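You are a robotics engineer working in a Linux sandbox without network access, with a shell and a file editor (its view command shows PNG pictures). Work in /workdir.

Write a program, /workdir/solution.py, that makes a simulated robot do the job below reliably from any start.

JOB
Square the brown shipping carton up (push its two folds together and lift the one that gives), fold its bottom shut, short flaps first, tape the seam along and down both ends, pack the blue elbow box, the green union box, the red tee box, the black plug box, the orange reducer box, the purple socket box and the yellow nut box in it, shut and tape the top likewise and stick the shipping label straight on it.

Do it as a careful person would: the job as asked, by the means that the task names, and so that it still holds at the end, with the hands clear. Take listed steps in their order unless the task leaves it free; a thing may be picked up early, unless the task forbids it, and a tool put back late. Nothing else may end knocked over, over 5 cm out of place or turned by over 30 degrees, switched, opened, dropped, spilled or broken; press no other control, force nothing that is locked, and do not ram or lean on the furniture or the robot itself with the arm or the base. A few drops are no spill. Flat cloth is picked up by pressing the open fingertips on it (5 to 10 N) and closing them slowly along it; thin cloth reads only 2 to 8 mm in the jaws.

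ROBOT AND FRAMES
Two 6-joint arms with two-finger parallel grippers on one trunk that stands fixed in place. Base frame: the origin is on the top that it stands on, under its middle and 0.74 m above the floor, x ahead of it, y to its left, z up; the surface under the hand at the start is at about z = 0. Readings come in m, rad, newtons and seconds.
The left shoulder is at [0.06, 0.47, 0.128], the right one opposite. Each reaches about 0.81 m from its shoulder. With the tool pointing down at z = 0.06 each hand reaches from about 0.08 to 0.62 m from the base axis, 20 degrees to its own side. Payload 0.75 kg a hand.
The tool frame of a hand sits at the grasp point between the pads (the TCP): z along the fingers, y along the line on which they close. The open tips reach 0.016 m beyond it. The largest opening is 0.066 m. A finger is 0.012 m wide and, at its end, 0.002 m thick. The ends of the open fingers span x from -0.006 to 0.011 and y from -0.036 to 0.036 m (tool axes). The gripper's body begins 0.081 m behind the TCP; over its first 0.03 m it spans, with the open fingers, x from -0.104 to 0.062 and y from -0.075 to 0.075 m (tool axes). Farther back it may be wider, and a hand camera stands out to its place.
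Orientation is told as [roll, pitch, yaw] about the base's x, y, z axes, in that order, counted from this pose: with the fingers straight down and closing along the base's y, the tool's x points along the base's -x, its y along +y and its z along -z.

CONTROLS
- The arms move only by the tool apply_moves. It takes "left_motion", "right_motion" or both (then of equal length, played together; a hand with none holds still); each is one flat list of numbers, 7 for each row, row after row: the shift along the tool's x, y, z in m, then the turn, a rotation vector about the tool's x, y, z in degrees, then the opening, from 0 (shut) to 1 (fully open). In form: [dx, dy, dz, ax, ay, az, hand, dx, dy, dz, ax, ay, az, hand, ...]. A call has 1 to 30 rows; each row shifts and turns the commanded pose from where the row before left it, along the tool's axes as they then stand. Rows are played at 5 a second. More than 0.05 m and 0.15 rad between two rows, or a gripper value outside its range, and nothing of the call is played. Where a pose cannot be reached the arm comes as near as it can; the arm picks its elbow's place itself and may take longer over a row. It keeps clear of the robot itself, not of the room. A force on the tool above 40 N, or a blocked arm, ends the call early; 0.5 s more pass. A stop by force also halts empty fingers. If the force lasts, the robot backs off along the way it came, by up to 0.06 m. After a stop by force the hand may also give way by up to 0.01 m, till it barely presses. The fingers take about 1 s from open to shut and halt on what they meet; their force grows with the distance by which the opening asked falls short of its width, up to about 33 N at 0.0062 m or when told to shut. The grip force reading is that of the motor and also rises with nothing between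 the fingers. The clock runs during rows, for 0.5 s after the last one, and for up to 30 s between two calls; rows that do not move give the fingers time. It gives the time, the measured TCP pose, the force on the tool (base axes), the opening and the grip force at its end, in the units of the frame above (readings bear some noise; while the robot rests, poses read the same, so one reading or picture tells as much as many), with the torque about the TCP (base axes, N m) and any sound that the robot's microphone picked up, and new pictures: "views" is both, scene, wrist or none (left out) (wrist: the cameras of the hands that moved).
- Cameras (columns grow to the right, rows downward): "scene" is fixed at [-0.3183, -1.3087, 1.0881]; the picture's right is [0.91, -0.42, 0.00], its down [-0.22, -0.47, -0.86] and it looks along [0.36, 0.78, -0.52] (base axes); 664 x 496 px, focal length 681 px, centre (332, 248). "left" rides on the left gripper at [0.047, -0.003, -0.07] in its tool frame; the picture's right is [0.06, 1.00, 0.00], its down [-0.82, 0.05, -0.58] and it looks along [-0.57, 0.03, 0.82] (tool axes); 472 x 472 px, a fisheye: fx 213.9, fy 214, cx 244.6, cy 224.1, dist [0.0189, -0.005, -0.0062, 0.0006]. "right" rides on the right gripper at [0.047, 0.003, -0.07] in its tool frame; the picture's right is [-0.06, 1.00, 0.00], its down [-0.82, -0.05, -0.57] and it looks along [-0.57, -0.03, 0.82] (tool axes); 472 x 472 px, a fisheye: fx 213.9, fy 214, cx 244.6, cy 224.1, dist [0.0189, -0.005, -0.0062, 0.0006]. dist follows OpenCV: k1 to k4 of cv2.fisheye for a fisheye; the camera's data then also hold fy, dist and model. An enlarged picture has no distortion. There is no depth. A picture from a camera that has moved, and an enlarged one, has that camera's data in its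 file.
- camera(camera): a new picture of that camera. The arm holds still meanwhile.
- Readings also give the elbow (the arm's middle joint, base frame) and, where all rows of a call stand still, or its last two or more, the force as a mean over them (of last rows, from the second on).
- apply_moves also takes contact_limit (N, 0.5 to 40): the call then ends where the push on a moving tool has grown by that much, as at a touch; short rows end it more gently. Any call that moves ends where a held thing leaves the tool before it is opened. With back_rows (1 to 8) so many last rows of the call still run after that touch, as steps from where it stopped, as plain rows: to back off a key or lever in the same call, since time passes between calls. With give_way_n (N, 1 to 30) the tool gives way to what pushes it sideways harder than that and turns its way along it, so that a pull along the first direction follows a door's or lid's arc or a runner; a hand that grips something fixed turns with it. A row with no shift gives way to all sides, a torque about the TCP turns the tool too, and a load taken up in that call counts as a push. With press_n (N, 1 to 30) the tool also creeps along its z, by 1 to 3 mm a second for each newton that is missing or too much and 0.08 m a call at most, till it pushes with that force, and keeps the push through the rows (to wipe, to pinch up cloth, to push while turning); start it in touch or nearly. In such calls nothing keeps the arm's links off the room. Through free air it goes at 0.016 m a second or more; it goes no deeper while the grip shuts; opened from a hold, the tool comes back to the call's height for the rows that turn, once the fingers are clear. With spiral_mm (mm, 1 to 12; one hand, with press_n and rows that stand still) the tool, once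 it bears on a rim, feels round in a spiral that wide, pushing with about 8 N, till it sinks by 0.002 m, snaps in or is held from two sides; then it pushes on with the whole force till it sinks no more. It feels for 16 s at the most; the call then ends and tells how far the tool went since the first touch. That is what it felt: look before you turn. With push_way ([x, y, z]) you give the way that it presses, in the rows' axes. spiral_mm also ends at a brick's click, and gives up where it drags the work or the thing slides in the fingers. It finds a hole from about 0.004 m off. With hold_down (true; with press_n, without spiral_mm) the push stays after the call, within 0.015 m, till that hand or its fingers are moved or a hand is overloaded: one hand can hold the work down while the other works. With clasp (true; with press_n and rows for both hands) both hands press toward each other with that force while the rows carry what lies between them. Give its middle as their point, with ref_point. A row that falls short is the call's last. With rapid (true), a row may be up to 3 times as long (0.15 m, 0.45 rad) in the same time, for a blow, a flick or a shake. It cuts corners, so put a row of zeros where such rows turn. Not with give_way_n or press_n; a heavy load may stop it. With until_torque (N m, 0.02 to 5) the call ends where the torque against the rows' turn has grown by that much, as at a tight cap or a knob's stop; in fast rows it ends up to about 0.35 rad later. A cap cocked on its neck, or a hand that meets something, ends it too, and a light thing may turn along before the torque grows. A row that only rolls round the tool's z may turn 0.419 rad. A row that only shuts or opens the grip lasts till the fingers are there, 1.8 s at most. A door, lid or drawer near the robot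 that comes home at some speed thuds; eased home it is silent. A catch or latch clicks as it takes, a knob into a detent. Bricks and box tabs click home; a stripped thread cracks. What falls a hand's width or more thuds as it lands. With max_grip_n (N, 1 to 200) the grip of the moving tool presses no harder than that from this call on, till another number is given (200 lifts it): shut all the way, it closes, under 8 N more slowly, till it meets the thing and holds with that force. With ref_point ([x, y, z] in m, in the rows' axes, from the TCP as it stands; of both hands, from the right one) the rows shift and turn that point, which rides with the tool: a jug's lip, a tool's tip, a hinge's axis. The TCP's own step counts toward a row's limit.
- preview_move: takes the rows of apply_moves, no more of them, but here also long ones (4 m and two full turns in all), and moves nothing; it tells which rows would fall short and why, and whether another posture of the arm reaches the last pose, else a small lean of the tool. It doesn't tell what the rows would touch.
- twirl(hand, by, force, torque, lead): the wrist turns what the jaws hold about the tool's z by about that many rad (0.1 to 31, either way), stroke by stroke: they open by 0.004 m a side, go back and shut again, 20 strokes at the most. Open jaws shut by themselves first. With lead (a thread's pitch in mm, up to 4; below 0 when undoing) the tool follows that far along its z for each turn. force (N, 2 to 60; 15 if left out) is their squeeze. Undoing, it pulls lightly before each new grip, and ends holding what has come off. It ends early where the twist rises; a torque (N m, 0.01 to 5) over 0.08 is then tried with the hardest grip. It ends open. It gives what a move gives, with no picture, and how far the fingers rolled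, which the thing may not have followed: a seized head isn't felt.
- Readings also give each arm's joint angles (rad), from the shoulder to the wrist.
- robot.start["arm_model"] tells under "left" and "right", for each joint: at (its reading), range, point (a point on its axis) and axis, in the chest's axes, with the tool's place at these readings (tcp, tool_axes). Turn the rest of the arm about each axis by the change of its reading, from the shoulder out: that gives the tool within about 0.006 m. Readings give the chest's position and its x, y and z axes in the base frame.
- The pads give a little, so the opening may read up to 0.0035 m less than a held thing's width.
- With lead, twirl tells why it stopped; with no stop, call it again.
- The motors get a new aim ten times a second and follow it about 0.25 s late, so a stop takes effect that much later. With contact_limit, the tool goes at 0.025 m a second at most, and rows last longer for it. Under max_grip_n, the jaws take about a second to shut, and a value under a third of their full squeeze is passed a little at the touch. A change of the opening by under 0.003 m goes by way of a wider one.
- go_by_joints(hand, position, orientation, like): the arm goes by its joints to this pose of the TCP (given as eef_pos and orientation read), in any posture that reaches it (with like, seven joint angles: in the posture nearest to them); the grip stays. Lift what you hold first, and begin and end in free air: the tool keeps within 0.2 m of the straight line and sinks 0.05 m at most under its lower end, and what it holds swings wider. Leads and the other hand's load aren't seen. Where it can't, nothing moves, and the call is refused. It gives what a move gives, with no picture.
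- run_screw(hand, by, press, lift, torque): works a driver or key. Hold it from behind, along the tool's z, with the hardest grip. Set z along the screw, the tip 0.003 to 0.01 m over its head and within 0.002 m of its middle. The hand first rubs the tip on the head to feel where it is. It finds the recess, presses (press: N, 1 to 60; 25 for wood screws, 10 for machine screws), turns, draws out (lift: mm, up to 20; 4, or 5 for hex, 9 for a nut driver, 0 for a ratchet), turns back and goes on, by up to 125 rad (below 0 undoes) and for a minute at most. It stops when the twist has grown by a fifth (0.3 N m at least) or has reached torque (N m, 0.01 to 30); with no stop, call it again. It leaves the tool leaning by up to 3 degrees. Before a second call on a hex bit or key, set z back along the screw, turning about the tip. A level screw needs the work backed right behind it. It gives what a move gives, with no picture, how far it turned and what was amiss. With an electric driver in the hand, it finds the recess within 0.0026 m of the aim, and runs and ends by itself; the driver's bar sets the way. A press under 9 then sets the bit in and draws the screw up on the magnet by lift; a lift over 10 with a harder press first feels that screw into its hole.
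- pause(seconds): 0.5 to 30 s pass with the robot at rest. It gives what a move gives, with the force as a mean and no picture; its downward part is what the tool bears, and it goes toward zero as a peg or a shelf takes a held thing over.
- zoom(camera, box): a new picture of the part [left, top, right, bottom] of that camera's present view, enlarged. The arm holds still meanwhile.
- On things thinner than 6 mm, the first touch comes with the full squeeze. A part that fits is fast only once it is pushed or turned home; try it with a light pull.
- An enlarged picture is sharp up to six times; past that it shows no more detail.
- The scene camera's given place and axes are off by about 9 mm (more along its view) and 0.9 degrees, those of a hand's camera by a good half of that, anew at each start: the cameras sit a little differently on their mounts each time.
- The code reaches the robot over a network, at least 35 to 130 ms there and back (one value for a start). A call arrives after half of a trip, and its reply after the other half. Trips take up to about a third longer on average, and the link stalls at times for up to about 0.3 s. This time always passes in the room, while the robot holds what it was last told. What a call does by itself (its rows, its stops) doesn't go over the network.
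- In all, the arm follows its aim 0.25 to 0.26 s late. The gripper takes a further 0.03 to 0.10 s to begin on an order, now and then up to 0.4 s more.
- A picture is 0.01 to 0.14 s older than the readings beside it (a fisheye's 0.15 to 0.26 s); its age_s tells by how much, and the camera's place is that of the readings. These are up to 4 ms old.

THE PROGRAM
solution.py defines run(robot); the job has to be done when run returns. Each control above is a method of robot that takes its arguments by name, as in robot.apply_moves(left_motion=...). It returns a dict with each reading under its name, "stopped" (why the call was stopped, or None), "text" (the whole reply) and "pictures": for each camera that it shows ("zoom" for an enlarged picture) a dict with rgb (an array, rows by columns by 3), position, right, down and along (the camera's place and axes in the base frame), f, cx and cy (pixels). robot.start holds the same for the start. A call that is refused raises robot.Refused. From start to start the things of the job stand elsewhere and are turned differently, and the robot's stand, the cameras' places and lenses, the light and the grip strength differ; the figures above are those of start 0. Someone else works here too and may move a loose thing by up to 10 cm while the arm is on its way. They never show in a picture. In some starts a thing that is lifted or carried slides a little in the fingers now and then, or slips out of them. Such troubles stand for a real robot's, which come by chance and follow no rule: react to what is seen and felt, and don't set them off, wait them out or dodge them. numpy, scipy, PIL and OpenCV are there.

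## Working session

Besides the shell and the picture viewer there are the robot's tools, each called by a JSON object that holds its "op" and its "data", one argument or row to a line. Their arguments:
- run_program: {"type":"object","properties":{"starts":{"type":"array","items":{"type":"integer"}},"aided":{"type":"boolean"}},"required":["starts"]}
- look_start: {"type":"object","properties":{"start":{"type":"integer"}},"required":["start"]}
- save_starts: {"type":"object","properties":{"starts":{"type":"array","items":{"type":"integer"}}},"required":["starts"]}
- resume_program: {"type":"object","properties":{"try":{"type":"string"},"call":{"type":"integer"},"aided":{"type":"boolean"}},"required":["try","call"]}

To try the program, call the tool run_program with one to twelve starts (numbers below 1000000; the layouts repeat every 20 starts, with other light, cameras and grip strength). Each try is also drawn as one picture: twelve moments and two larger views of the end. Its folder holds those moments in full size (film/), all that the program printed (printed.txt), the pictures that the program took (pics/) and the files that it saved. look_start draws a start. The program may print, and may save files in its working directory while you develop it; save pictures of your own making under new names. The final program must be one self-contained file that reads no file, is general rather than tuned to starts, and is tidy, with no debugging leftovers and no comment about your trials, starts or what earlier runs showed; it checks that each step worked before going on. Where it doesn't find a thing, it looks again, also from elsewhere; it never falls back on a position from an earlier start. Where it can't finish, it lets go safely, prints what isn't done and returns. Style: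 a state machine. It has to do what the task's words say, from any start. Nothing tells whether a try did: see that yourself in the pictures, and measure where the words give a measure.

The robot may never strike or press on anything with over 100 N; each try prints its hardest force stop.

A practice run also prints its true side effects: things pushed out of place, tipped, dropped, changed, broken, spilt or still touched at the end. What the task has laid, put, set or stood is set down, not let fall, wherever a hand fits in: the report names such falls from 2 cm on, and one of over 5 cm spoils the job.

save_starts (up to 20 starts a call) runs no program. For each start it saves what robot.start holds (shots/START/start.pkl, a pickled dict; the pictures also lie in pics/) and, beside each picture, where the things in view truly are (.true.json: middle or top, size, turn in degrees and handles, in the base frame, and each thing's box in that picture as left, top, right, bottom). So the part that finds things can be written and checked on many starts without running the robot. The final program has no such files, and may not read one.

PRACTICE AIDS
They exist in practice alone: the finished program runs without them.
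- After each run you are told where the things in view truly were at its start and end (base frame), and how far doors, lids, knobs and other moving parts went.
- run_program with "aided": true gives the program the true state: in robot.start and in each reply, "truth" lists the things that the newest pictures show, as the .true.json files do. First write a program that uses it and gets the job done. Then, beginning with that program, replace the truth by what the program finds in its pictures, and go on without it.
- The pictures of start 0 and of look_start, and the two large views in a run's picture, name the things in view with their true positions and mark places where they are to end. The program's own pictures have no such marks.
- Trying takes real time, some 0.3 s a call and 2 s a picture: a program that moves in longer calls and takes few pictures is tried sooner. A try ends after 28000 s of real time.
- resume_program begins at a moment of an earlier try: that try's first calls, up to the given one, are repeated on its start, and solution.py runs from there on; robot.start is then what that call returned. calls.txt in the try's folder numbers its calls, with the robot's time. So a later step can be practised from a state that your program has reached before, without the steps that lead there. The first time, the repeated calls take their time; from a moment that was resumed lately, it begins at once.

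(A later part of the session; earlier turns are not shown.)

{"op": "run_program", "data": {
  "starts": [152,153,155,157,158,160,161,163,166,169]
}}

```text
start 152: the program ran to its end; ended at 1209 s after 656 calls; force stops 0; side effects: none; picture: runs/104_start152/film.png
truly, at the start (base frame, m): brown shipping carton middle [0.364, 0.108, 0.002], turned -90.0 degrees; blue elbow box middle [0.27, 0.538, 0.018], turned -24.0 degrees; brown shipping carton inside top [0.319, 0.108, 0.079], turned -90.0 degrees; green union box middle [0.252, 0.298, 0.018], turned -36.0 degrees; red tee box middle [0.488, 0.435, 0.018], turned -62.0 degrees; black plug box middle [0.423, 0.347, 0.018], turned -146.0 degrees; orange reducer box middle [0.14, 0.148, 0.018], turned -14.0 degrees; purple socket box middle [0.256, 0.4, 0.018], turned 43.0 degrees; yellow nut box middle [0.599, 0.293, 0.018], turned 71.0 degrees; shipping label middle [0.307, -0.234, 0.075], turned -88.0 degrees; red tape gun middle [0.329, -0.403, 0.029], turned 11.0 degrees; label feeder middle [0.333, -0.233, 0.038], turned -88.0 degrees; brown shipping carton left bottom flap middle [0.279, 0.143, 0.008], turned to 0.0 degrees (shut 90.0, open 0.0); brown shipping carton left wall middle [0.364, 0.143, 0.008], turned to 2.0 degrees (shut 90.0, open 0.0); orange t-shirt middle [0.23, -0.793, 0.026]; brown shipping carton front bottom flap middle [0.275, 0.108, 0.002], turned to 0.0 degrees (shut 90.0, open 0.0)
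truly, at the end (base frame, m): brown shipping carton middle [0.389, 0.045, 0.052], turned -45.0 degrees; brown shipping carton inside top [0.335, -0.01, 0.008], turned -45.0 degrees; shipping label middle [0.317, -0.034, 0.105], turned 45.0 degrees; red tape gun middle [0.326, -0.404, 0.029], turned 29.0 degrees; label feeder middle [0.333, -0.233, 0.038], turned -88.0 degrees; brown shipping carton right top flap middle [0.388, -0.065, 0.099], turned to 90.0 degrees (shut 90.0, open 0.0); brown shipping carton right wall middle [0.417, -0.09, 0.052], turned to 87.5 degrees (shut 90.0, open 0.0); brown shipping carton back wall middle [0.285, -0.069, 0.052], turned to 92.5 degrees (shut 90.0, open 0.0); brown shipping carton back top flap middle [0.312, -0.041, 0.103], turned to 90.3 degrees (shut 90.0, open 0.0); brown shipping carton left top flap middle [0.285, 0.041, 0.099], turned to 90.0 degrees (shut 90.0, open 0.0); brown shipping carton left wall middle [0.257, 0.067, 0.052], turned to 87.5 degrees (shut 90.0, open 0.0); brown shipping carton front top flap middle [0.362, 0.018, 0.103], turned to 90.2 degrees (shut 90.0, open 0.0); orange t-shirt middle [0.23, -0.793, 0.026]
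truly, parts that move: brown shipping carton left bottom flap turns from 90 (shut) to 0 (open) degrees: 0 at the start, 0 to 101.2 on the way, 89.7 at the end; brown shipping carton left wall turns from 90 (shut) to 0 (open) degrees: 2 at the start, 2 to 135 on the way, 87.5 at the end; brown shipping carton front bottom flap turns from 90 (shut) to 0 (open) degrees: 0 at the start, -4.4 to 90.3 on the way, 90 at the end; brown shipping carton left top flap turns from 90 (shut) to 0 (open) degrees: 0 at the start, 0 to 100.6 on the way, 90 at the end; brown shipping carton front top flap turns from 90 (shut) to 0 (open) degrees: 0 at the start, -86.1 to 90.3 on the way, 90.2 at the end; brown shipping carton back wall turns from 90 (shut) to 0 (open) degrees: 178 at the start, 45 to 178 on the way, 92.5 at the end; brown shipping carton back bottom flap turns from 90 (shut) to 0 (open) degrees: 0 at the start, -3.6 to 90.3 on the way, 90 at the end; brown shipping carton back top flap turns from 90 (shut) to 0 (open) degrees: 0 at the start, -89.3 to 90.3 on the way, 90.3 at the end
The carton is packed, sealed and labelled.

start 153: the program ran to its end; ended at 1194 s after 683 calls; force stops 0; side effects: none; picture: runs/104_start153/film.png
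truly, at the start (base frame, m): brown shipping carton middle [0.344, 0.11, 0.002], turned -91.0 degrees; blue elbow box middle [0.252, 0.266, 0.018], turned -86.0 degrees; brown shipping carton inside top [0.3, 0.111, 0.079], turned -91.0 degrees; green union box middle [0.127, 0.174, 0.018], turned 174.0 degrees; red tee box middle [0.342, 0.282, 0.018], turned -146.0 degrees; black plug box middle [0.469, 0.388, 0.018], turned 122.0 degrees; orange reducer box middle [0.432, 0.49, 0.018], turned 107.0 degrees; purple socket box middle [0.259, 0.375, 0.018], turned -158.0 degrees; yellow nut box middle [0.245, 0.461, 0.018], turned -63.0 degrees; shipping label middle [0.225, -0.235, 0.075], turned -81.0 degrees; red tape gun middle [0.508, -0.308, 0.029], turned 0.0 degrees; brown shipping carton left wall middle [0.345, 0.145, 0.008], turned to 2.0 degrees (shut 90.0, open 0.0); brown shipping carton left bottom flap middle [0.26, 0.146, 0.008], turned to 0.0 degrees (shut 90.0, open 0.0); brown shipping carton left top flap middle [0.43, 0.144, 0.008], turned to 0.0 degrees (shut 90.0, open 0.0); label feeder middle [0.25, -0.231, 0.038], turned -81.0 degrees; brown shipping carton front bottom flap middle [0.255, 0.111, 0.002], turned to 0.0 degrees (shut 90.0, open 0.0)
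truly, at the end (base frame, m): brown shipping carton middle [0.392, 0.018, 0.057], turned -51.0 degrees; shipping label middle [0.354, -0.021, 0.108], turned 39.0 degrees; red tape gun middle [0.503, -0.314, 0.029], turned -14.0 degrees; label feeder middle [0.251, -0.231, 0.038], turned -81.0 degrees; brown shipping carton right wall middle [0.404, -0.12, 0.055], turned to 87.6 degrees (shut 90.0, open 0.0); brown shipping carton right top flap middle [0.378, -0.092, 0.101], turned to 89.7 degrees (shut 90.0, open 0.0); brown shipping carton back top flap middle [0.305, -0.06, 0.104], turned to 89.8 degrees (shut 90.0, open 0.0); brown shipping carton back wall middle [0.276, -0.083, 0.052], turned to 92.4 degrees (shut 90.0, open 0.0); brown shipping carton left wall middle [0.264, 0.055, 0.055], turned to 87.6 degrees (shut 90.0, open 0.0); brown shipping carton left top flap middle [0.288, 0.025, 0.101], turned to 89.7 degrees (shut 90.0, open 0.0); carton leaflet middle [0.619, 0.099, 0.133], turned -89.0 degrees; brown shipping carton front top flap middle [0.361, -0.007, 0.106], turned to 90.0 degrees (shut 90.0, open 0.0); brown shipping carton back bottom flap middle [0.307, -0.058, 0.002], turned to 88.4 degrees (shut 90.0, open 0.0); orange t-shirt middle [0.23, -0.793, 0.026]
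truly, parts that move: brown shipping carton left wall turns from 90 (shut) to 0 (open) degrees: 2 at the start, 2 to 135 on the way, 87.6 at the end; brown shipping carton left bottom flap turns from 90 (shut) to 0 (open) degrees: 0 at the start, 0 to 100.7 on the way, 89.6 at the end; brown shipping carton left top flap turns from 90 (shut) to 0 (open) degrees: 0 at the start, 0 to 98.5 on the way, 89.7 at the end; brown shipping carton front bottom flap turns from 90 (shut) to 0 (open) degrees: 0 at the start, -2 to 90.3 on the way, 88.3 at the end; brown shipping carton front top flap turns from 90 (shut) to 0 (open) degrees: 0 at the start, -76.8 to 90.3 on the way, 90 at the end; brown shipping carton back wall turns from 90 (shut) to 0 (open) degrees: 178 at the start, 45 to 178 on the way, 92.4 at the end; brown shipping carton back bottom flap turns from 90 (shut) to 0 (open) degrees: 0 at the start, -3.3 to 90.3 on the way, 88.4 at the end; brown shipping carton right wall turns from 90 (shut) to 0 (open) degrees: 2 at the start, 2 to 135 on the way, 87.6 at the end
check_tape: the tape has gaps
The carton is packed, sealed and labelled.

start 155: the program ran to its end; ended at 1212 s after 678 calls; force stops 1, the hardest at 42 N; side effects: none; picture: runs/104_start155/film.png
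truly, at the start (base frame, m): brown shipping carton middle [0.235, 0.057, 0.002], turned -111.0 degrees; blue elbow box middle [0.543, 0.258, 0.018], turned -122.0 degrees; brown shipping carton inside top [0.194, 0.074, 0.079], turned -111.0 degrees; green union box middle [0.27, 0.245, 0.018], turned 32.0 degrees; red tee box middle [0.426, 0.273, 0.018], turned -101.0 degrees; black plug box middle [0.488, 0.409, 0.018], turned -88.0 degrees; orange reducer box middle [0.225, 0.352, 0.018], turned -69.0 degrees; purple socket box middle [0.232, 0.452, 0.018], turned -71.0 degrees; yellow nut box middle [0.399, 0.368, 0.018], turned 170.0 degrees; shipping label middle [0.323, -0.283, 0.075], turned -77.0 degrees; red tape gun middle [0.452, -0.485, 0.029], turned 13.0 degrees; label feeder middle [0.349, -0.277, 0.038], turned -77.0 degrees; brown shipping carton right top flap middle [0.247, -0.146, 0.004], turned to -0.0 degrees (shut 90.0, open 0.0); brown shipping carton back top flap middle [0.263, -0.115, 0.011], turned to 0.0 degrees (shut 90.0, open 0.0); orange t-shirt middle [0.23, -0.843, 0.026]
truly, at the end (base frame, m): brown shipping carton middle [0.395, -0.002, 0.056], turned -53.0 degrees; shipping label middle [0.362, -0.041, 0.107], turned 38.0 degrees; red tape gun middle [0.451, -0.491, 0.029], turned 17.0 degrees; label feeder middle [0.349, -0.277, 0.038], turned -77.0 degrees; brown shipping carton right wall middle [0.404, -0.14, 0.054], turned to 87.6 degrees (shut 90.0, open 0.0); brown shipping carton right top flap middle [0.379, -0.111, 0.101], turned to 90.0 degrees (shut 90.0, open 0.0); brown shipping carton back top flap middle [0.306, -0.077, 0.104], turned to 90.0 degrees (shut 90.0, open 0.0); brown shipping carton back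 wall middle [0.277, -0.1, 0.052], turned to 92.4 degrees (shut 90.0, open 0.0); brown shipping carton front top flap middle [0.364, -0.026, 0.105], turned to 90.3 degrees (shut 90.0, open 0.0); brown shipping carton left wall middle [0.268, 0.038, 0.054], turned to 87.6 degrees (shut 90.0, open 0.0); brown shipping carton left top flap middle [0.292, 0.008, 0.101], turned to 90.0 degrees (shut 90.0, open 0.0)
truly, parts that move: brown shipping carton right top flap turns from 90 (shut) to 0 (open) degrees: -0 at the start, -0 to 100.4 on the way, 90 at the end; brown shipping carton back top flap turns from 90 (shut) to 0 (open) degrees: 0 at the start, -92.6 to 90.3 on the way, 90 at the end; brown shipping carton left wall turns from 90 (shut) to 0 (open) degrees: 2 at the start, 2 to 135 on the way, 87.6 at the end; brown shipping carton left bottom flap turns from 90 (shut) to 0 (open) degrees: 0 at the start, 0 to 101.5 on the way, 89.6 at the end; brown shipping carton front bottom flap turns from 90 (shut) to 0 (open) degrees: 0 at the start, -3.6 to 90.3 on the way, 88.7 at the end; brown shipping carton left top flap turns from 90 (shut) to 0 (open) degrees: 0 at the start, 0 to 101.2 on the way, 90 at the end; brown shipping carton back wall turns from 90 (shut) to 0 (open) degrees: 178 at the start, 45 to 178 on the way, 92.4 at the end; brown shipping carton back bottom flap turns from 90 (shut) to 0 (open) degrees: 0 at the start, -3.2 to 90.3 on the way, 87.7 at the end
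make_room: the green slipped out of the fingers
square: a move was stopped: stopped in row 8 (right hand): the force on the tool passed its limit at 42 N (the readings are from after the stop); the commanded pose is now the measured one
pack: the left arm has no way to do this
pack: the orange slipped out of the fingers
The carton is packed, sealed and labelled.

start 157: the program ran to its end; ended at 1075 s after 589 calls; force stops 0; side effects: none; picture: runs/104_start157/film.png
truly, at the start (base frame, m): brown shipping carton middle [0.337, 0.093, 0.002], turned -91.0 degrees; blue elbow box middle [0.138, 0.169, 0.018], turned -16.0 degrees; brown shipping carton inside top [0.292, 0.094, 0.079], turned -91.0 degrees; green union box middle [0.401, 0.443, 0.018], turned 136.0 degrees; red tee box middle [0.362, 0.284, 0.018], turned 164.0 degrees; black plug box middle [0.452, 0.285, 0.018], turned 142.0 degrees; orange reducer box middle [0.297, 0.434, 0.018], turned -37.0 degrees; purple socket box middle [0.184, 0.367, 0.018], turned 109.0 degrees; yellow nut box middle [0.586, 0.317, 0.018], turned 88.0 degrees; shipping label middle [0.35, -0.241, 0.075], turned -89.0 degrees; red tape gun middle [0.344, -0.426, 0.029], turned 8.0 degrees; label feeder middle [0.376, -0.24, 0.038], turned -89.0 degrees; orange t-shirt middle [0.23, -0.793, 0.026]; brown shipping carton left wall middle [0.338, 0.128, 0.008], turned to 2.0 degrees (shut 90.0, open 0.0); brown shipping carton left bottom flap middle [0.253, 0.13, 0.008], turned to 0.0 degrees (shut 90.0, open 0.0); brown shipping carton left top flap middle [0.422, 0.126, 0.008], turned to 0.0 degrees (shut 90.0, open 0.0)
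truly, at the end (base frame, m): brown shipping carton middle [0.398, 0.048, 0.052], turned -47.0 degrees; shipping label middle [0.333, -0.034, 0.105], turned 43.0 degrees; red tape gun middle [0.345, -0.43, 0.029], turned -11.0 degrees; label feeder middle [0.376, -0.24, 0.038], turned -89.0 degrees; brown shipping carton right wall middle [0.421, -0.088, 0.052], turned to 87.6 degrees (shut 90.0, open 0.0); brown shipping carton right top flap middle [0.394, -0.061, 0.099], turned to 89.8 degrees (shut 90.0, open 0.0); brown shipping carton left top flap middle [0.295, 0.048, 0.099], turned to 89.8 degrees (shut 90.0, open 0.0); brown shipping carton left wall middle [0.268, 0.075, 0.052], turned to 87.6 degrees (shut 90.0, open 0.0); brown shipping carton back top flap middle [0.318, -0.035, 0.103], turned to 90.1 degrees (shut 90.0, open 0.0); brown shipping carton back wall middle [0.29, -0.061, 0.052], turned to 92.4 degrees (shut 90.0, open 0.0); brown shipping carton front top flap middle [0.37, 0.022, 0.103], turned to 90.1 degrees (shut 90.0, open 0.0)
truly, parts that move: brown shipping carton left wall turns from 90 (shut) to 0 (open) degrees: 2 at the start, 2 to 135 on the way, 87.6 at the end; brown shipping carton left bottom flap turns from 90 (shut) to 0 (open) degrees: 0 at the start, 0 to 100.6 on the way, 89.7 at the end; brown shipping carton left top flap turns from 90 (shut) to 0 (open) degrees: 0 at the start, 0 to 98.9 on the way, 89.8 at the end; brown shipping carton front top flap turns from 90 (shut) to 0 (open) degrees: 0 at the start, -85.5 to 90.3 on the way, 90.1 at the end; brown shipping carton front bottom flap turns from 90 (shut) to 0 (open) degrees: 0 at the start, 0 to 90.3 on the way, 90 at the end; brown shipping carton back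 wall turns from 90 (shut) to 0 (open) degrees: 178 at the start, 45 to 178 on the way, 92.4 at the end; brown shipping carton back bottom flap turns from 90 (shut) to 0 (open) degrees: 0 at the start, -1.6 to 90.3 on the way, 90 at the end; brown shipping carton right bottom flap turns from 90 (shut) to 0 (open) degrees: -0 at the start, -0 to 95.2 on the way, 89.7 at the end
The carton is packed, sealed and labelled.

start 158: the program ran to its end; ended at 1193 s after 690 calls; force stops 2, the hardest at 48 N; side effects: none; picture: runs/104_start158/film.png
truly, at the start (base frame, m): brown shipping carton middle [0.332, 0.102, 0.002], turned -83.0 degrees; blue elbow box middle [0.578, 0.381, 0.018], turned -113.0 degrees; brown shipping carton inside top [0.287, 0.096, 0.079], turned -83.0 degrees; green union box middle [0.096, 0.302, 0.018], turned -29.0 degrees; red tee box middle [0.288, 0.373, 0.018], turned -111.0 degrees; black plug box middle [0.376, 0.433, 0.018], turned 132.0 degrees; orange reducer box middle [0.237, 0.264, 0.018], turned 14.0 degrees; purple socket box middle [0.242, 0.517, 0.018], turned -142.0 degrees; yellow nut box middle [0.378, 0.3, 0.018], turned 43.0 degrees; shipping label middle [0.33, -0.223, 0.075], turned -85.0 degrees; red tape gun middle [0.465, -0.431, 0.029], turned -5.0 degrees; label feeder middle [0.356, -0.221, 0.038], turned -85.0 degrees; brown shipping carton left wall middle [0.327, 0.137, 0.008], turned to 2.0 degrees (shut 90.0, open 0.0); brown shipping carton left top flap middle [0.412, 0.147, 0.008], turned to 0.0 degrees (shut 90.0, open 0.0); brown shipping carton left bottom flap middle [0.243, 0.126, 0.008], turned to 0.0 degrees (shut 90.0, open 0.0); brown shipping carton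 front top flap middle [0.42, 0.113, 0.002], turned to 0.0 degrees (shut 90.0, open 0.0)
truly, at the end (base frame, m): brown shipping carton middle [0.378, 0.051, 0.052], turned -44.0 degrees; shipping label middle [0.353, 0.01, 0.105], turned 48.0 degrees; red tape gun middle [0.471, -0.437, 0.029], turned -15.0 degrees; label feeder middle [0.356, -0.221, 0.038], turned -85.0 degrees; brown shipping carton right wall middle [0.408, -0.084, 0.052], turned to 87.6 degrees (shut 90.0, open 0.0); brown shipping carton right top flap middle [0.379, -0.058, 0.099], turned to 90.0 degrees (shut 90.0, open 0.0); brown shipping carton left top flap middle [0.275, 0.046, 0.099], turned to 90.0 degrees (shut 90.0, open 0.0); brown shipping carton left wall middle [0.247, 0.071, 0.052], turned to 87.6 degrees (shut 90.0, open 0.0); brown shipping carton back wall middle [0.276, -0.064, 0.052], turned to 92.4 degrees (shut 90.0, open 0.0); brown shipping carton back top flap middle [0.303, -0.036, 0.103], turned to 90.1 degrees (shut 90.0, open 0.0); brown shipping carton front top flap middle [0.352, 0.024, 0.103], turned to 90.3 degrees (shut 90.0, open 0.0); orange t-shirt middle [0.23, -0.793, 0.026]
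truly, parts that move: brown shipping carton left wall turns from 90 (shut) to 0 (open) degrees: 2 at the start, 2 to 135 on the way, 87.6 at the end; brown shipping carton left top flap turns from 90 (shut) to 0 (open) degrees: 0 at the start, 0 to 98.4 on the way, 90 at the end; brown shipping carton left bottom flap turns from 90 (shut) to 0 (open) degrees: 0 at the start, 0 to 103 on the way, 89.7 at the end; brown shipping carton front top flap turns from 90 (shut) to 0 (open) degrees: 0 at the start, -84.5 to 90.3 on the way, 90.3 at the end; brown shipping carton front bottom flap turns from 90 (shut) to 0 (open) degrees: 0 at the start, -8.2 to 90.3 on the way, 90 at the end; brown shipping carton back wall turns from 90 (shut) to 0 (open) degrees: 178 at the start, 45 to 178 on the way, 92.4 at the end; brown shipping carton back bottom flap turns from 90 (shut) to 0 (open) degrees: 0 at the start, -6.9 to 90.3 on the way, 90 at the end; brown shipping carton right bottom flap turns from 90 (shut) to 0 (open) degrees: -0 at the start, -0 to 95.8 on the way, 89.7 at the end
make_room: a move was stopped: stopped in row 7 (left hand): the force on the tool passed its limit at 48 N (the readings are from after the stop); the commanded pose is now the measured one
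square: a move was stopped: stopped in row 6 (right hand): the force on the tool passed its limit at 40 N (the readings are from after the stop); the commanded pose is now the measured one
The carton is packed, sealed and labelled.

start 160: the program ran to its end; ended at 1145 s after 626 calls; force stops 0; side effects: none; picture: runs/104_start160/film.png
truly, at the start (base frame, m): brown shipping carton middle [0.282, 0.129, 0.002], turned -74.0 degrees; blue elbow box middle [0.271, 0.304, 0.018], turned 67.0 degrees; brown shipping carton inside top [0.239, 0.117, 0.079], turned -74.0 degrees; green union box middle [0.476, 0.09, 0.018], turned 132.0 degrees; red tee box middle [0.359, 0.332, 0.018], turned 120.0 degrees; black plug box middle [0.463, 0.178, 0.018], turned 139.0 degrees; orange reducer box middle [0.188, 0.378, 0.018], turned -2.0 degrees; purple socket box middle [0.523, 0.38, 0.018], turned -111.0 degrees; yellow nut box middle [0.285, 0.446, 0.018], turned 159.0 degrees; shipping label middle [0.268, -0.219, 0.075], turned -90.0 degrees; red tape gun middle [0.382, -0.39, 0.029], turned -13.0 degrees; brown shipping carton left top flap middle [0.354, 0.185, 0.008], turned to 0.0 degrees (shut 90.0, open 0.0); label feeder middle [0.294, -0.219, 0.038], turned -90.0 degrees; brown shipping carton left wall middle [0.272, 0.162, 0.008], turned to 2.0 degrees (shut 90.0, open 0.0); brown shipping carton front top flap middle [0.367, 0.152, 0.002], turned to 0.0 degrees (shut 90.0, open 0.0); brown shipping carton left bottom flap middle [0.191, 0.14, 0.008], turned to 0.0 degrees (shut 90.0, open 0.0)
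truly, at the end (base frame, m): brown shipping carton middle [0.389, 0.048, 0.052], turned -44.0 degrees; shipping label middle [0.326, -0.04, 0.105], turned 47.0 degrees; red tape gun middle [0.384, -0.397, 0.029], turned -14.0 degrees; label feeder middle [0.294, -0.219, 0.038], turned -90.0 degrees; brown shipping carton right top flap middle [0.391, -0.062, 0.099], turned to 90.0 degrees (shut 90.0, open 0.0); brown shipping carton right wall middle [0.419, -0.087, 0.052], turned to 87.6 degrees (shut 90.0, open 0.0); brown shipping carton left top flap middle [0.286, 0.042, 0.099], turned to 90.0 degrees (shut 90.0, open 0.0); brown shipping carton left wall middle [0.257, 0.067, 0.052], turned to 87.6 degrees (shut 90.0, open 0.0); brown shipping carton back wall middle [0.288, -0.068, 0.052], turned to 92.4 degrees (shut 90.0, open 0.0); brown shipping carton back top flap middle [0.314, -0.04, 0.103], turned to 90.3 degrees (shut 90.0, open 0.0); brown shipping carton front top flap middle [0.363, 0.02, 0.103], turned to 90.2 degrees (shut 90.0, open 0.0); brown shipping carton left bottom flap middle [0.286, 0.042, 0.005], turned to 89.7 degrees (shut 90.0, open 0.0); orange t-shirt middle [0.23, -0.793, 0.026]
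truly, parts that move: brown shipping carton left top flap turns from 90 (shut) to 0 (open) degrees: 0 at the start, 0 to 99.9 on the way, 90 at the end; brown shipping carton left wall turns from 90 (shut) to 0 (open) degrees: 2 at the start, 2 to 135 on the way, 87.6 at the end; brown shipping carton front top flap turns from 90 (shut) to 0 (open) degrees: 0 at the start, -83.4 to 90.3 on the way, 90.2 at the end; brown shipping carton left bottom flap turns from 90 (shut) to 0 (open) degrees: 0 at the start, 0 to 97.1 on the way, 89.7 at the end; brown shipping carton front bottom flap turns from 90 (shut) to 0 (open) degrees: 0 at the start, -3.7 to 90.3 on the way, 90 at the end; brown shipping carton back wall turns from 90 (shut) to 0 (open) degrees: 178 at the start, 45 to 178 on the way, 92.4 at the end; brown shipping carton back bottom flap turns from 90 (shut) to 0 (open) degrees: 0 at the start, -4.2 to 90.3 on the way, 90 at the end; brown shipping carton back top flap turns from 90 (shut) to 0 (open) degrees: 0 at the start, -85.4 to 90.3 on the way, 90.3 at the end
The carton is packed, sealed and labelled.

start 161: the program ran to its end; ended at 318 s after 205 calls; force stops 2, the hardest at 42 N; side effects: none; picture: runs/104_start161/film.png
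truly, at the start (base frame, m): brown shipping carton middle [0.18, 0.066, 0.002], turned -86.0 degrees; blue elbow box middle [0.288, 0.231, 0.018], turned 93.0 degrees; brown shipping carton inside top [0.135, 0.062, 0.079], turned -86.0 degrees; green union box middle [0.455, 0.255, 0.018], turned 0.0 degrees; red tee box middle [0.18, 0.283, 0.018], turned -67.0 degrees; black plug box middle [0.385, 0.334, 0.018], turned 122.0 degrees; orange reducer box middle [0.074, 0.299, 0.018], turned -124.0 degrees; purple socket box middle [0.064, 0.202, 0.018], turned 83.0 degrees; yellow nut box middle [0.295, 0.378, 0.018], turned 58.0 degrees; shipping label middle [0.296, -0.29, 0.075], turned -74.0 degrees; red tape gun middle [0.347, -0.464, 0.029], turned -4.0 degrees; label feeder middle [0.321, -0.283, 0.038], turned -74.0 degrees; brown shipping carton left top flap middle [0.262, 0.107, 0.008], turned to 0.0 degrees (shut 90.0, open 0.0); brown shipping carton left wall middle [0.177, 0.101, 0.008], turned to 2.0 degrees (shut 90.0, open 0.0); brown shipping carton front top flap middle [0.268, 0.072, 0.002], turned to 0.0 degrees (shut 90.0, open 0.0); brown shipping carton right top flap middle [0.278, -0.112, 0.004], turned to -0.0 degrees (shut 90.0, open 0.0)
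truly, at the end (base frame, m): brown shipping carton middle [0.275, 0.203, 0.002], turned -106.0 degrees; blue elbow box middle [0.479, 0.345, 0.018], turned 60.0 degrees; brown shipping carton inside top [0.233, 0.215, 0.079], turned -106.0 degrees; green union box middle [0.458, 0.255, 0.018], turned -3.0 degrees; red tee box middle [0.389, 0.431, 0.018], turned 61.0 degrees; black plug box middle [0.389, 0.357, 0.018], turned 135.0 degrees; orange reducer box middle [0.074, 0.299, 0.018], turned -124.0 degrees; purple socket box middle [0.036, 0.221, 0.018], turned 151.0 degrees; yellow nut box middle [0.299, 0.445, 0.018], turned -178.0 degrees; shipping label middle [0.296, -0.29, 0.075], turned -74.0 degrees; red tape gun middle [0.347, -0.464, 0.029], turned -4.0 degrees; label feeder middle [0.321, -0.283, 0.038], turned -74.0 degrees; brown shipping carton left wall middle [0.286, 0.24, 0.028], turned to 17.6 degrees (shut 90.0, open 0.0); brown shipping carton left top flap middle [0.368, 0.217, 0.028], turned to 0.2 degrees (shut 90.0, open 0.0); brown shipping carton left bottom flap middle [0.204, 0.263, 0.028], turned to 0.0 degrees (shut 90.0, open 0.0); brown shipping carton front top flap middle [0.361, 0.178, 0.002], turned to 0.3 degrees (shut 90.0, open 0.0)
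truly, parts that move: brown shipping carton left top flap turns from 90 (shut) to 0 (open) degrees: 0 at the start, -0.1 to 0.2 on the way, 0.2 at the end; brown shipping carton left wall turns from 90 (shut) to 0 (open) degrees: 2 at the start, 2 to 72 on the way, 17.6 at the end; brown shipping carton front top flap turns from 90 (shut) to 0 (open) degrees: 0 at the start, 0 to 0.3 on the way, 0.3 at the end; brown shipping carton right top flap turns from 90 (shut) to 0 (open) degrees: -0 at the start, -0 to 0.4 on the way, 0.2 at the end; brown shipping carton right wall turns from 90 (shut) to 0 (open) degrees: 2 at the start, 2 to 72 on the way, 17.6 at the end; brown shipping carton back top flap turns from 90 (shut) to 0 (open) degrees: 0 at the start, 0 to 0 on the way, 0 at the end; brown shipping carton left bottom flap turns from 90 (shut) to 0 (open) degrees: 0 at the start, 0 to 0 on the way, 0 at the end; brown shipping carton front bottom flap turns from 90 (shut) to 0 (open) degrees: 0 at the start, 0 to 0 on the way, -0 at the end
make_room: the yellow box was missed
square: a move was stopped: stopped in row 5 (right hand): the force on the tool passed its limit at 40 N (the readings are from after the stop); the commanded pose is now the measured one
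square: a move was stopped: stopped in row 24 (left hand): the force on the tool passed its limit at 42 N (the readings are from after the stop); the commanded pose is now the measured one
square: the right arm has no way to do this
square: the right arm has no way to do this
square: the right arm has no way to do this
square: the right arm has no way to do this
Not done: square the carton, fold the bottom, tape the bottom, pack the boxes, fold the top, tape the top, stick the label on straight and flat

start 163: the program ran to its end; ended at 1132 s after 624 calls; force stops 0; side effects: none; picture: runs/104_start163/film.png
truly, at the start (base frame, m): brown shipping carton middle [0.335, 0.054, 0.002], turned -92.0 degrees; blue elbow box middle [0.09, 0.319, 0.018], turned -146.0 degrees; brown shipping carton inside top [0.29, 0.056, 0.079], turned -92.0 degrees; green union box middle [0.424, 0.428, 0.018], turned -91.0 degrees; red tee box middle [0.394, 0.314, 0.018], turned 160.0 degrees; black plug box middle [0.165, 0.222, 0.018], turned 73.0 degrees; orange reducer box middle [0.187, 0.328, 0.018], turned 77.0 degrees; purple socket box middle [0.071, 0.217, 0.018], turned 2.0 degrees; yellow nut box middle [0.252, 0.241, 0.018], turned 55.0 degrees; shipping label middle [0.227, -0.267, 0.075], turned -106.0 degrees; red tape gun middle [0.467, -0.445, 0.029], turned 5.0 degrees; label feeder middle [0.252, -0.274, 0.038], turned -106.0 degrees; brown shipping carton left wall middle [0.336, 0.089, 0.008], turned to 2.0 degrees (shut 90.0, open 0.0); brown shipping carton left bottom flap middle [0.252, 0.093, 0.008], turned to 0.0 degrees (shut 90.0, open 0.0); brown shipping carton left top flap middle [0.421, 0.086, 0.008], turned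 to 0.0 degrees (shut 90.0, open 0.0); brown shipping carton front bottom flap middle [0.246, 0.058, 0.002], turned to 0.0 degrees (shut 90.0, open 0.0)
truly, at the end (base frame, m): brown shipping carton middle [0.362, -0.001, 0.053], turned -54.0 degrees; shipping label middle [0.285, -0.072, 0.105], turned 36.0 degrees; red tape gun middle [0.47, -0.446, 0.029], turned 15.0 degrees; label feeder middle [0.252, -0.274, 0.038], turned -106.0 degrees; brown shipping carton right wall middle [0.367, -0.14, 0.053], turned to 87.6 degrees (shut 90.0, open 0.0); brown shipping carton right top flap middle [0.344, -0.11, 0.1], turned to 89.7 degrees (shut 90.0, open 0.0); brown shipping carton back top flap middle [0.272, -0.074, 0.103], turned to 90.0 degrees (shut 90.0, open 0.0); brown shipping carton back wall middle [0.241, -0.096, 0.052], turned to 92.4 degrees (shut 90.0, open 0.0); brown shipping carton front top flap middle [0.331, -0.024, 0.104], turned to 90.0 degrees (shut 90.0, open 0.0); brown shipping carton back bottom flap middle [0.273, -0.074, 0.002], turned to 89.6 degrees (shut 90.0, open 0.0); brown shipping carton left wall middle [0.236, 0.042, 0.053], turned to 87.6 degrees (shut 90.0, open 0.0); brown shipping carton left top flap middle [0.26, 0.012, 0.1], turned to 89.7 degrees (shut 90.0, open 0.0)
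truly, parts that move: brown shipping carton left wall turns from 90 (shut) to 0 (open) degrees: 2 at the start, 2 to 135 on the way, 87.6 at the end; brown shipping carton left bottom flap turns from 90 (shut) to 0 (open) degrees: 0 at the start, 0 to 99.4 on the way, 89.6 at the end; brown shipping carton left top flap turns from 90 (shut) to 0 (open) degrees: 0 at the start, 0 to 98.7 on the way, 89.7 at the end; brown shipping carton front bottom flap turns from 90 (shut) to 0 (open) degrees: 0 at the start, -4.2 to 90.3 on the way, 89.5 at the end; brown shipping carton right top flap turns from 90 (shut) to 0 (open) degrees: -0 at the start, -0 to 98.8 on the way, 89.7 at the end; brown shipping carton right wall turns from 90 (shut) to 0 (open) degrees: 2 at the start, 2 to 135 on the way, 87.6 at the end; brown shipping carton back wall turns from 90 (shut) to 0 (open) degrees: 178 at the start, 45 to 178 on the way, 92.4 at the end; brown shipping carton back top flap turns from 90 (shut) to 0 (open) degrees: 0 at the start, -90.3 to 90.3 on the way, 90 at the end
Not done: put the tape gun back

start 166: the program ran to its end; ended at 1120 s after 606 calls; force stops 0; side effects: none; picture: runs/104_start166/film.png
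truly, at the start (base frame, m): brown shipping carton middle [0.349, 0.099, 0.002], turned -98.0 degrees; blue elbow box middle [0.578, 0.348, 0.018], turned -56.0 degrees; brown shipping carton inside top [0.305, 0.105, 0.079], turned -98.0 degrees; green union box middle [0.316, 0.399, 0.018], turned 119.0 degrees; red tee box middle [0.453, 0.318, 0.018], turned -164.0 degrees; black plug box middle [0.194, 0.311, 0.018], turned -46.0 degrees; orange reducer box middle [0.17, 0.091, 0.018], turned 84.0 degrees; purple socket box middle [0.362, 0.3, 0.018], turned 101.0 degrees; yellow nut box middle [0.232, 0.419, 0.018], turned 61.0 degrees; shipping label middle [0.237, -0.243, 0.075], turned -84.0 degrees; red tape gun middle [0.355, -0.391, 0.029], turned 1.0 degrees; label feeder middle [0.262, -0.24, 0.038], turned -84.0 degrees; brown shipping carton left wall middle [0.354, 0.134, 0.008], turned to 2.0 degrees (shut 90.0, open 0.0); brown shipping carton left bottom flap middle [0.27, 0.146, 0.008], turned to 0.0 degrees (shut 90.0, open 0.0); brown shipping carton left top flap middle [0.438, 0.122, 0.008], turned to 0.0 degrees (shut 90.0, open 0.0); orange t-shirt middle [0.23, -0.793, 0.026]
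truly, at the end (base frame, m): brown shipping carton middle [0.377, 0.02, 0.052], turned -50.0 degrees; shipping label middle [0.302, -0.056, 0.105], turned 40.0 degrees; red tape gun middle [0.35, -0.39, 0.029], turned -1.0 degrees; label feeder middle [0.262, -0.24, 0.038], turned -84.0 degrees; brown shipping carton right wall middle [0.392, -0.117, 0.052], turned to 87.6 degrees (shut 90.0, open 0.0); brown shipping carton right top flap middle [0.367, -0.089, 0.099], turned to 89.9 degrees (shut 90.0, open 0.0); brown shipping carton back top flap middle [0.293, -0.059, 0.103], turned to 90.2 degrees (shut 90.0, open 0.0); brown shipping carton back wall middle [0.263, -0.083, 0.052], turned to 92.4 degrees (shut 90.0, open 0.0); brown shipping carton left wall middle [0.248, 0.054, 0.052], turned to 87.6 degrees (shut 90.0, open 0.0); brown shipping carton left top flap middle [0.274, 0.026, 0.099], turned to 89.9 degrees (shut 90.0, open 0.0); brown shipping carton back bottom flap middle [0.293, -0.059, 0.002], turned to 90.0 degrees (shut 90.0, open 0.0); brown shipping carton front top flap middle [0.348, -0.004, 0.103], turned to 90.2 degrees (shut 90.0, open 0.0); carton leaflet middle [0.584, -0.067, 0.133], turned -91.0 degrees
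truly, parts that move: brown shipping carton left wall turns from 90 (shut) to 0 (open) degrees: 2 at the start, 2 to 135 on the way, 87.6 at the end; brown shipping carton left bottom flap turns from 90 (shut) to 0 (open) degrees: 0 at the start, 0 to 100.5 on the way, 89.7 at the end; brown shipping carton left top flap turns from 90 (shut) to 0 (open) degrees: 0 at the start, 0 to 101.1 on the way, 89.9 at the end; brown shipping carton front bottom flap turns from 90 (shut) to 0 (open) degrees: 0 at the start, -4.9 to 90.3 on the way, 90 at the end; brown shipping carton front top flap turns from 90 (shut) to 0 (open) degrees: 0 at the start, -84.8 to 90.3 on the way, 90.2 at the end; brown shipping carton back wall turns from 90 (shut) to 0 (open) degrees: 178 at the start, 45 to 178 on the way, 92.4 at the end; brown shipping carton back bottom flap turns from 90 (shut) to 0 (open) degrees: 0 at the start, -4.5 to 90.3 on the way, 90 at the end; brown shipping carton right bottom flap turns from 90 (shut) to 0 (open) degrees: -0 at the start, -0 to 96.2 on the way, 89.7 at the end
The carton is packed, sealed and labelled.

start 169: the program ran to its end; ended at 1128 s after 618 calls; force stops 0; side effects: none; picture: runs/104_start169/film.png
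truly, at the start (base frame, m): brown shipping carton middle [0.369, 0.089, 0.002], turned -98.0 degrees; blue elbow box middle [0.298, 0.318, 0.018], turned 89.0 degrees; brown shipping carton inside top [0.324, 0.095, 0.079], turned -98.0 degrees; green union box middle [0.243, 0.453, 0.018], turned -90.0 degrees; red tee box middle [0.523, 0.339, 0.018], turned -179.0 degrees; black plug box middle [0.377, 0.307, 0.018], turned -127.0 degrees; orange reducer box middle [0.45, 0.423, 0.018], turned -51.0 degrees; purple socket box middle [0.125, 0.21, 0.018], turned 145.0 degrees; yellow nut box middle [0.174, 0.36, 0.018], turned -12.0 degrees; shipping label middle [0.255, -0.223, 0.075], turned -104.0 degrees; red tape gun middle [0.357, -0.44, 0.029], turned -7.0 degrees; label feeder middle [0.28, -0.229, 0.038], turned -104.0 degrees; orange t-shirt middle [0.23, -0.793, 0.026]; brown shipping carton right top flap middle [0.426, -0.106, 0.004], turned to -0.0 degrees (shut 90.0, open 0.0); brown shipping carton right wall middle [0.342, -0.094, 0.004], turned to 2.0 degrees (shut 90.0, open 0.0); brown shipping carton left bottom flap middle [0.289, 0.136, 0.008], turned to 0.0 degrees (shut 90.0, open 0.0)
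truly, at the end (base frame, m): brown shipping carton middle [0.372, 0.024, 0.053], turned -52.0 degrees; shipping label middle [0.295, -0.051, 0.105], turned 38.0 degrees; red tape gun middle [0.348, -0.448, 0.029], turned -8.0 degrees; label feeder middle [0.28, -0.229, 0.038], turned -104.0 degrees; brown shipping carton right wall middle [0.384, -0.114, 0.053], turned to 87.5 degrees (shut 90.0, open 0.0); brown shipping carton right top flap middle [0.359, -0.085, 0.1], turned to 89.9 degrees (shut 90.0, open 0.0); brown shipping carton back top flap middle [0.286, -0.052, 0.103], turned to 90.2 degrees (shut 90.0, open 0.0); brown shipping carton back wall middle [0.256, -0.076, 0.052], turned to 92.5 degrees (shut 90.0, open 0.0); brown shipping carton left wall middle [0.245, 0.062, 0.053], turned to 87.5 degrees (shut 90.0, open 0.0); brown shipping carton left top flap middle [0.269, 0.033, 0.1], turned to 89.9 degrees (shut 90.0, open 0.0); brown shipping carton back bottom flap middle [0.286, -0.052, 0.002], turned to 89.8 degrees (shut 90.0, open 0.0); brown shipping carton front top flap middle [0.342, 0.0, 0.103], turned to 90.2 degrees (shut 90.0, open 0.0); orange t-shirt middle [0.23, -0.793, 0.026]
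truly, parts that move: brown shipping carton right top flap turns from 90 (shut) to 0 (open) degrees: -0 at the start, -0 to 98.8 on the way, 89.9 at the end; brown shipping carton right wall turns from 90 (shut) to 0 (open) degrees: 2 at the start, 2 to 135 on the way, 87.5 at the end; brown shipping carton left bottom flap turns from 90 (shut) to 0 (open) degrees: 0 at the start, -0.3 to 99.5 on the way, 89.6 at the end; brown shipping carton left wall turns from 90 (shut) to 0 (open) degrees: 2 at the start, 2 to 135 on the way, 87.5 at the end; brown shipping carton left top flap turns from 90 (shut) to 0 (open) degrees: 0 at the start, 0 to 99.7 on the way, 89.9 at the end; brown shipping carton front bottom flap turns from 90 (shut) to 0 (open) degrees: 0 at the start, -1.8 to 90.3 on the way, 89.6 at the end; brown shipping carton back bottom flap turns from 90 (shut) to 0 (open) degrees: 0 at the start, -1.8 to 90.3 on the way, 89.8 at the end; brown shipping carton back wall turns from 90 (shut) to 0 (open) degrees: 178 at the start, 45 to 178 on the way, 92.5 at the end
The carton is packed, sealed and labelled.
```

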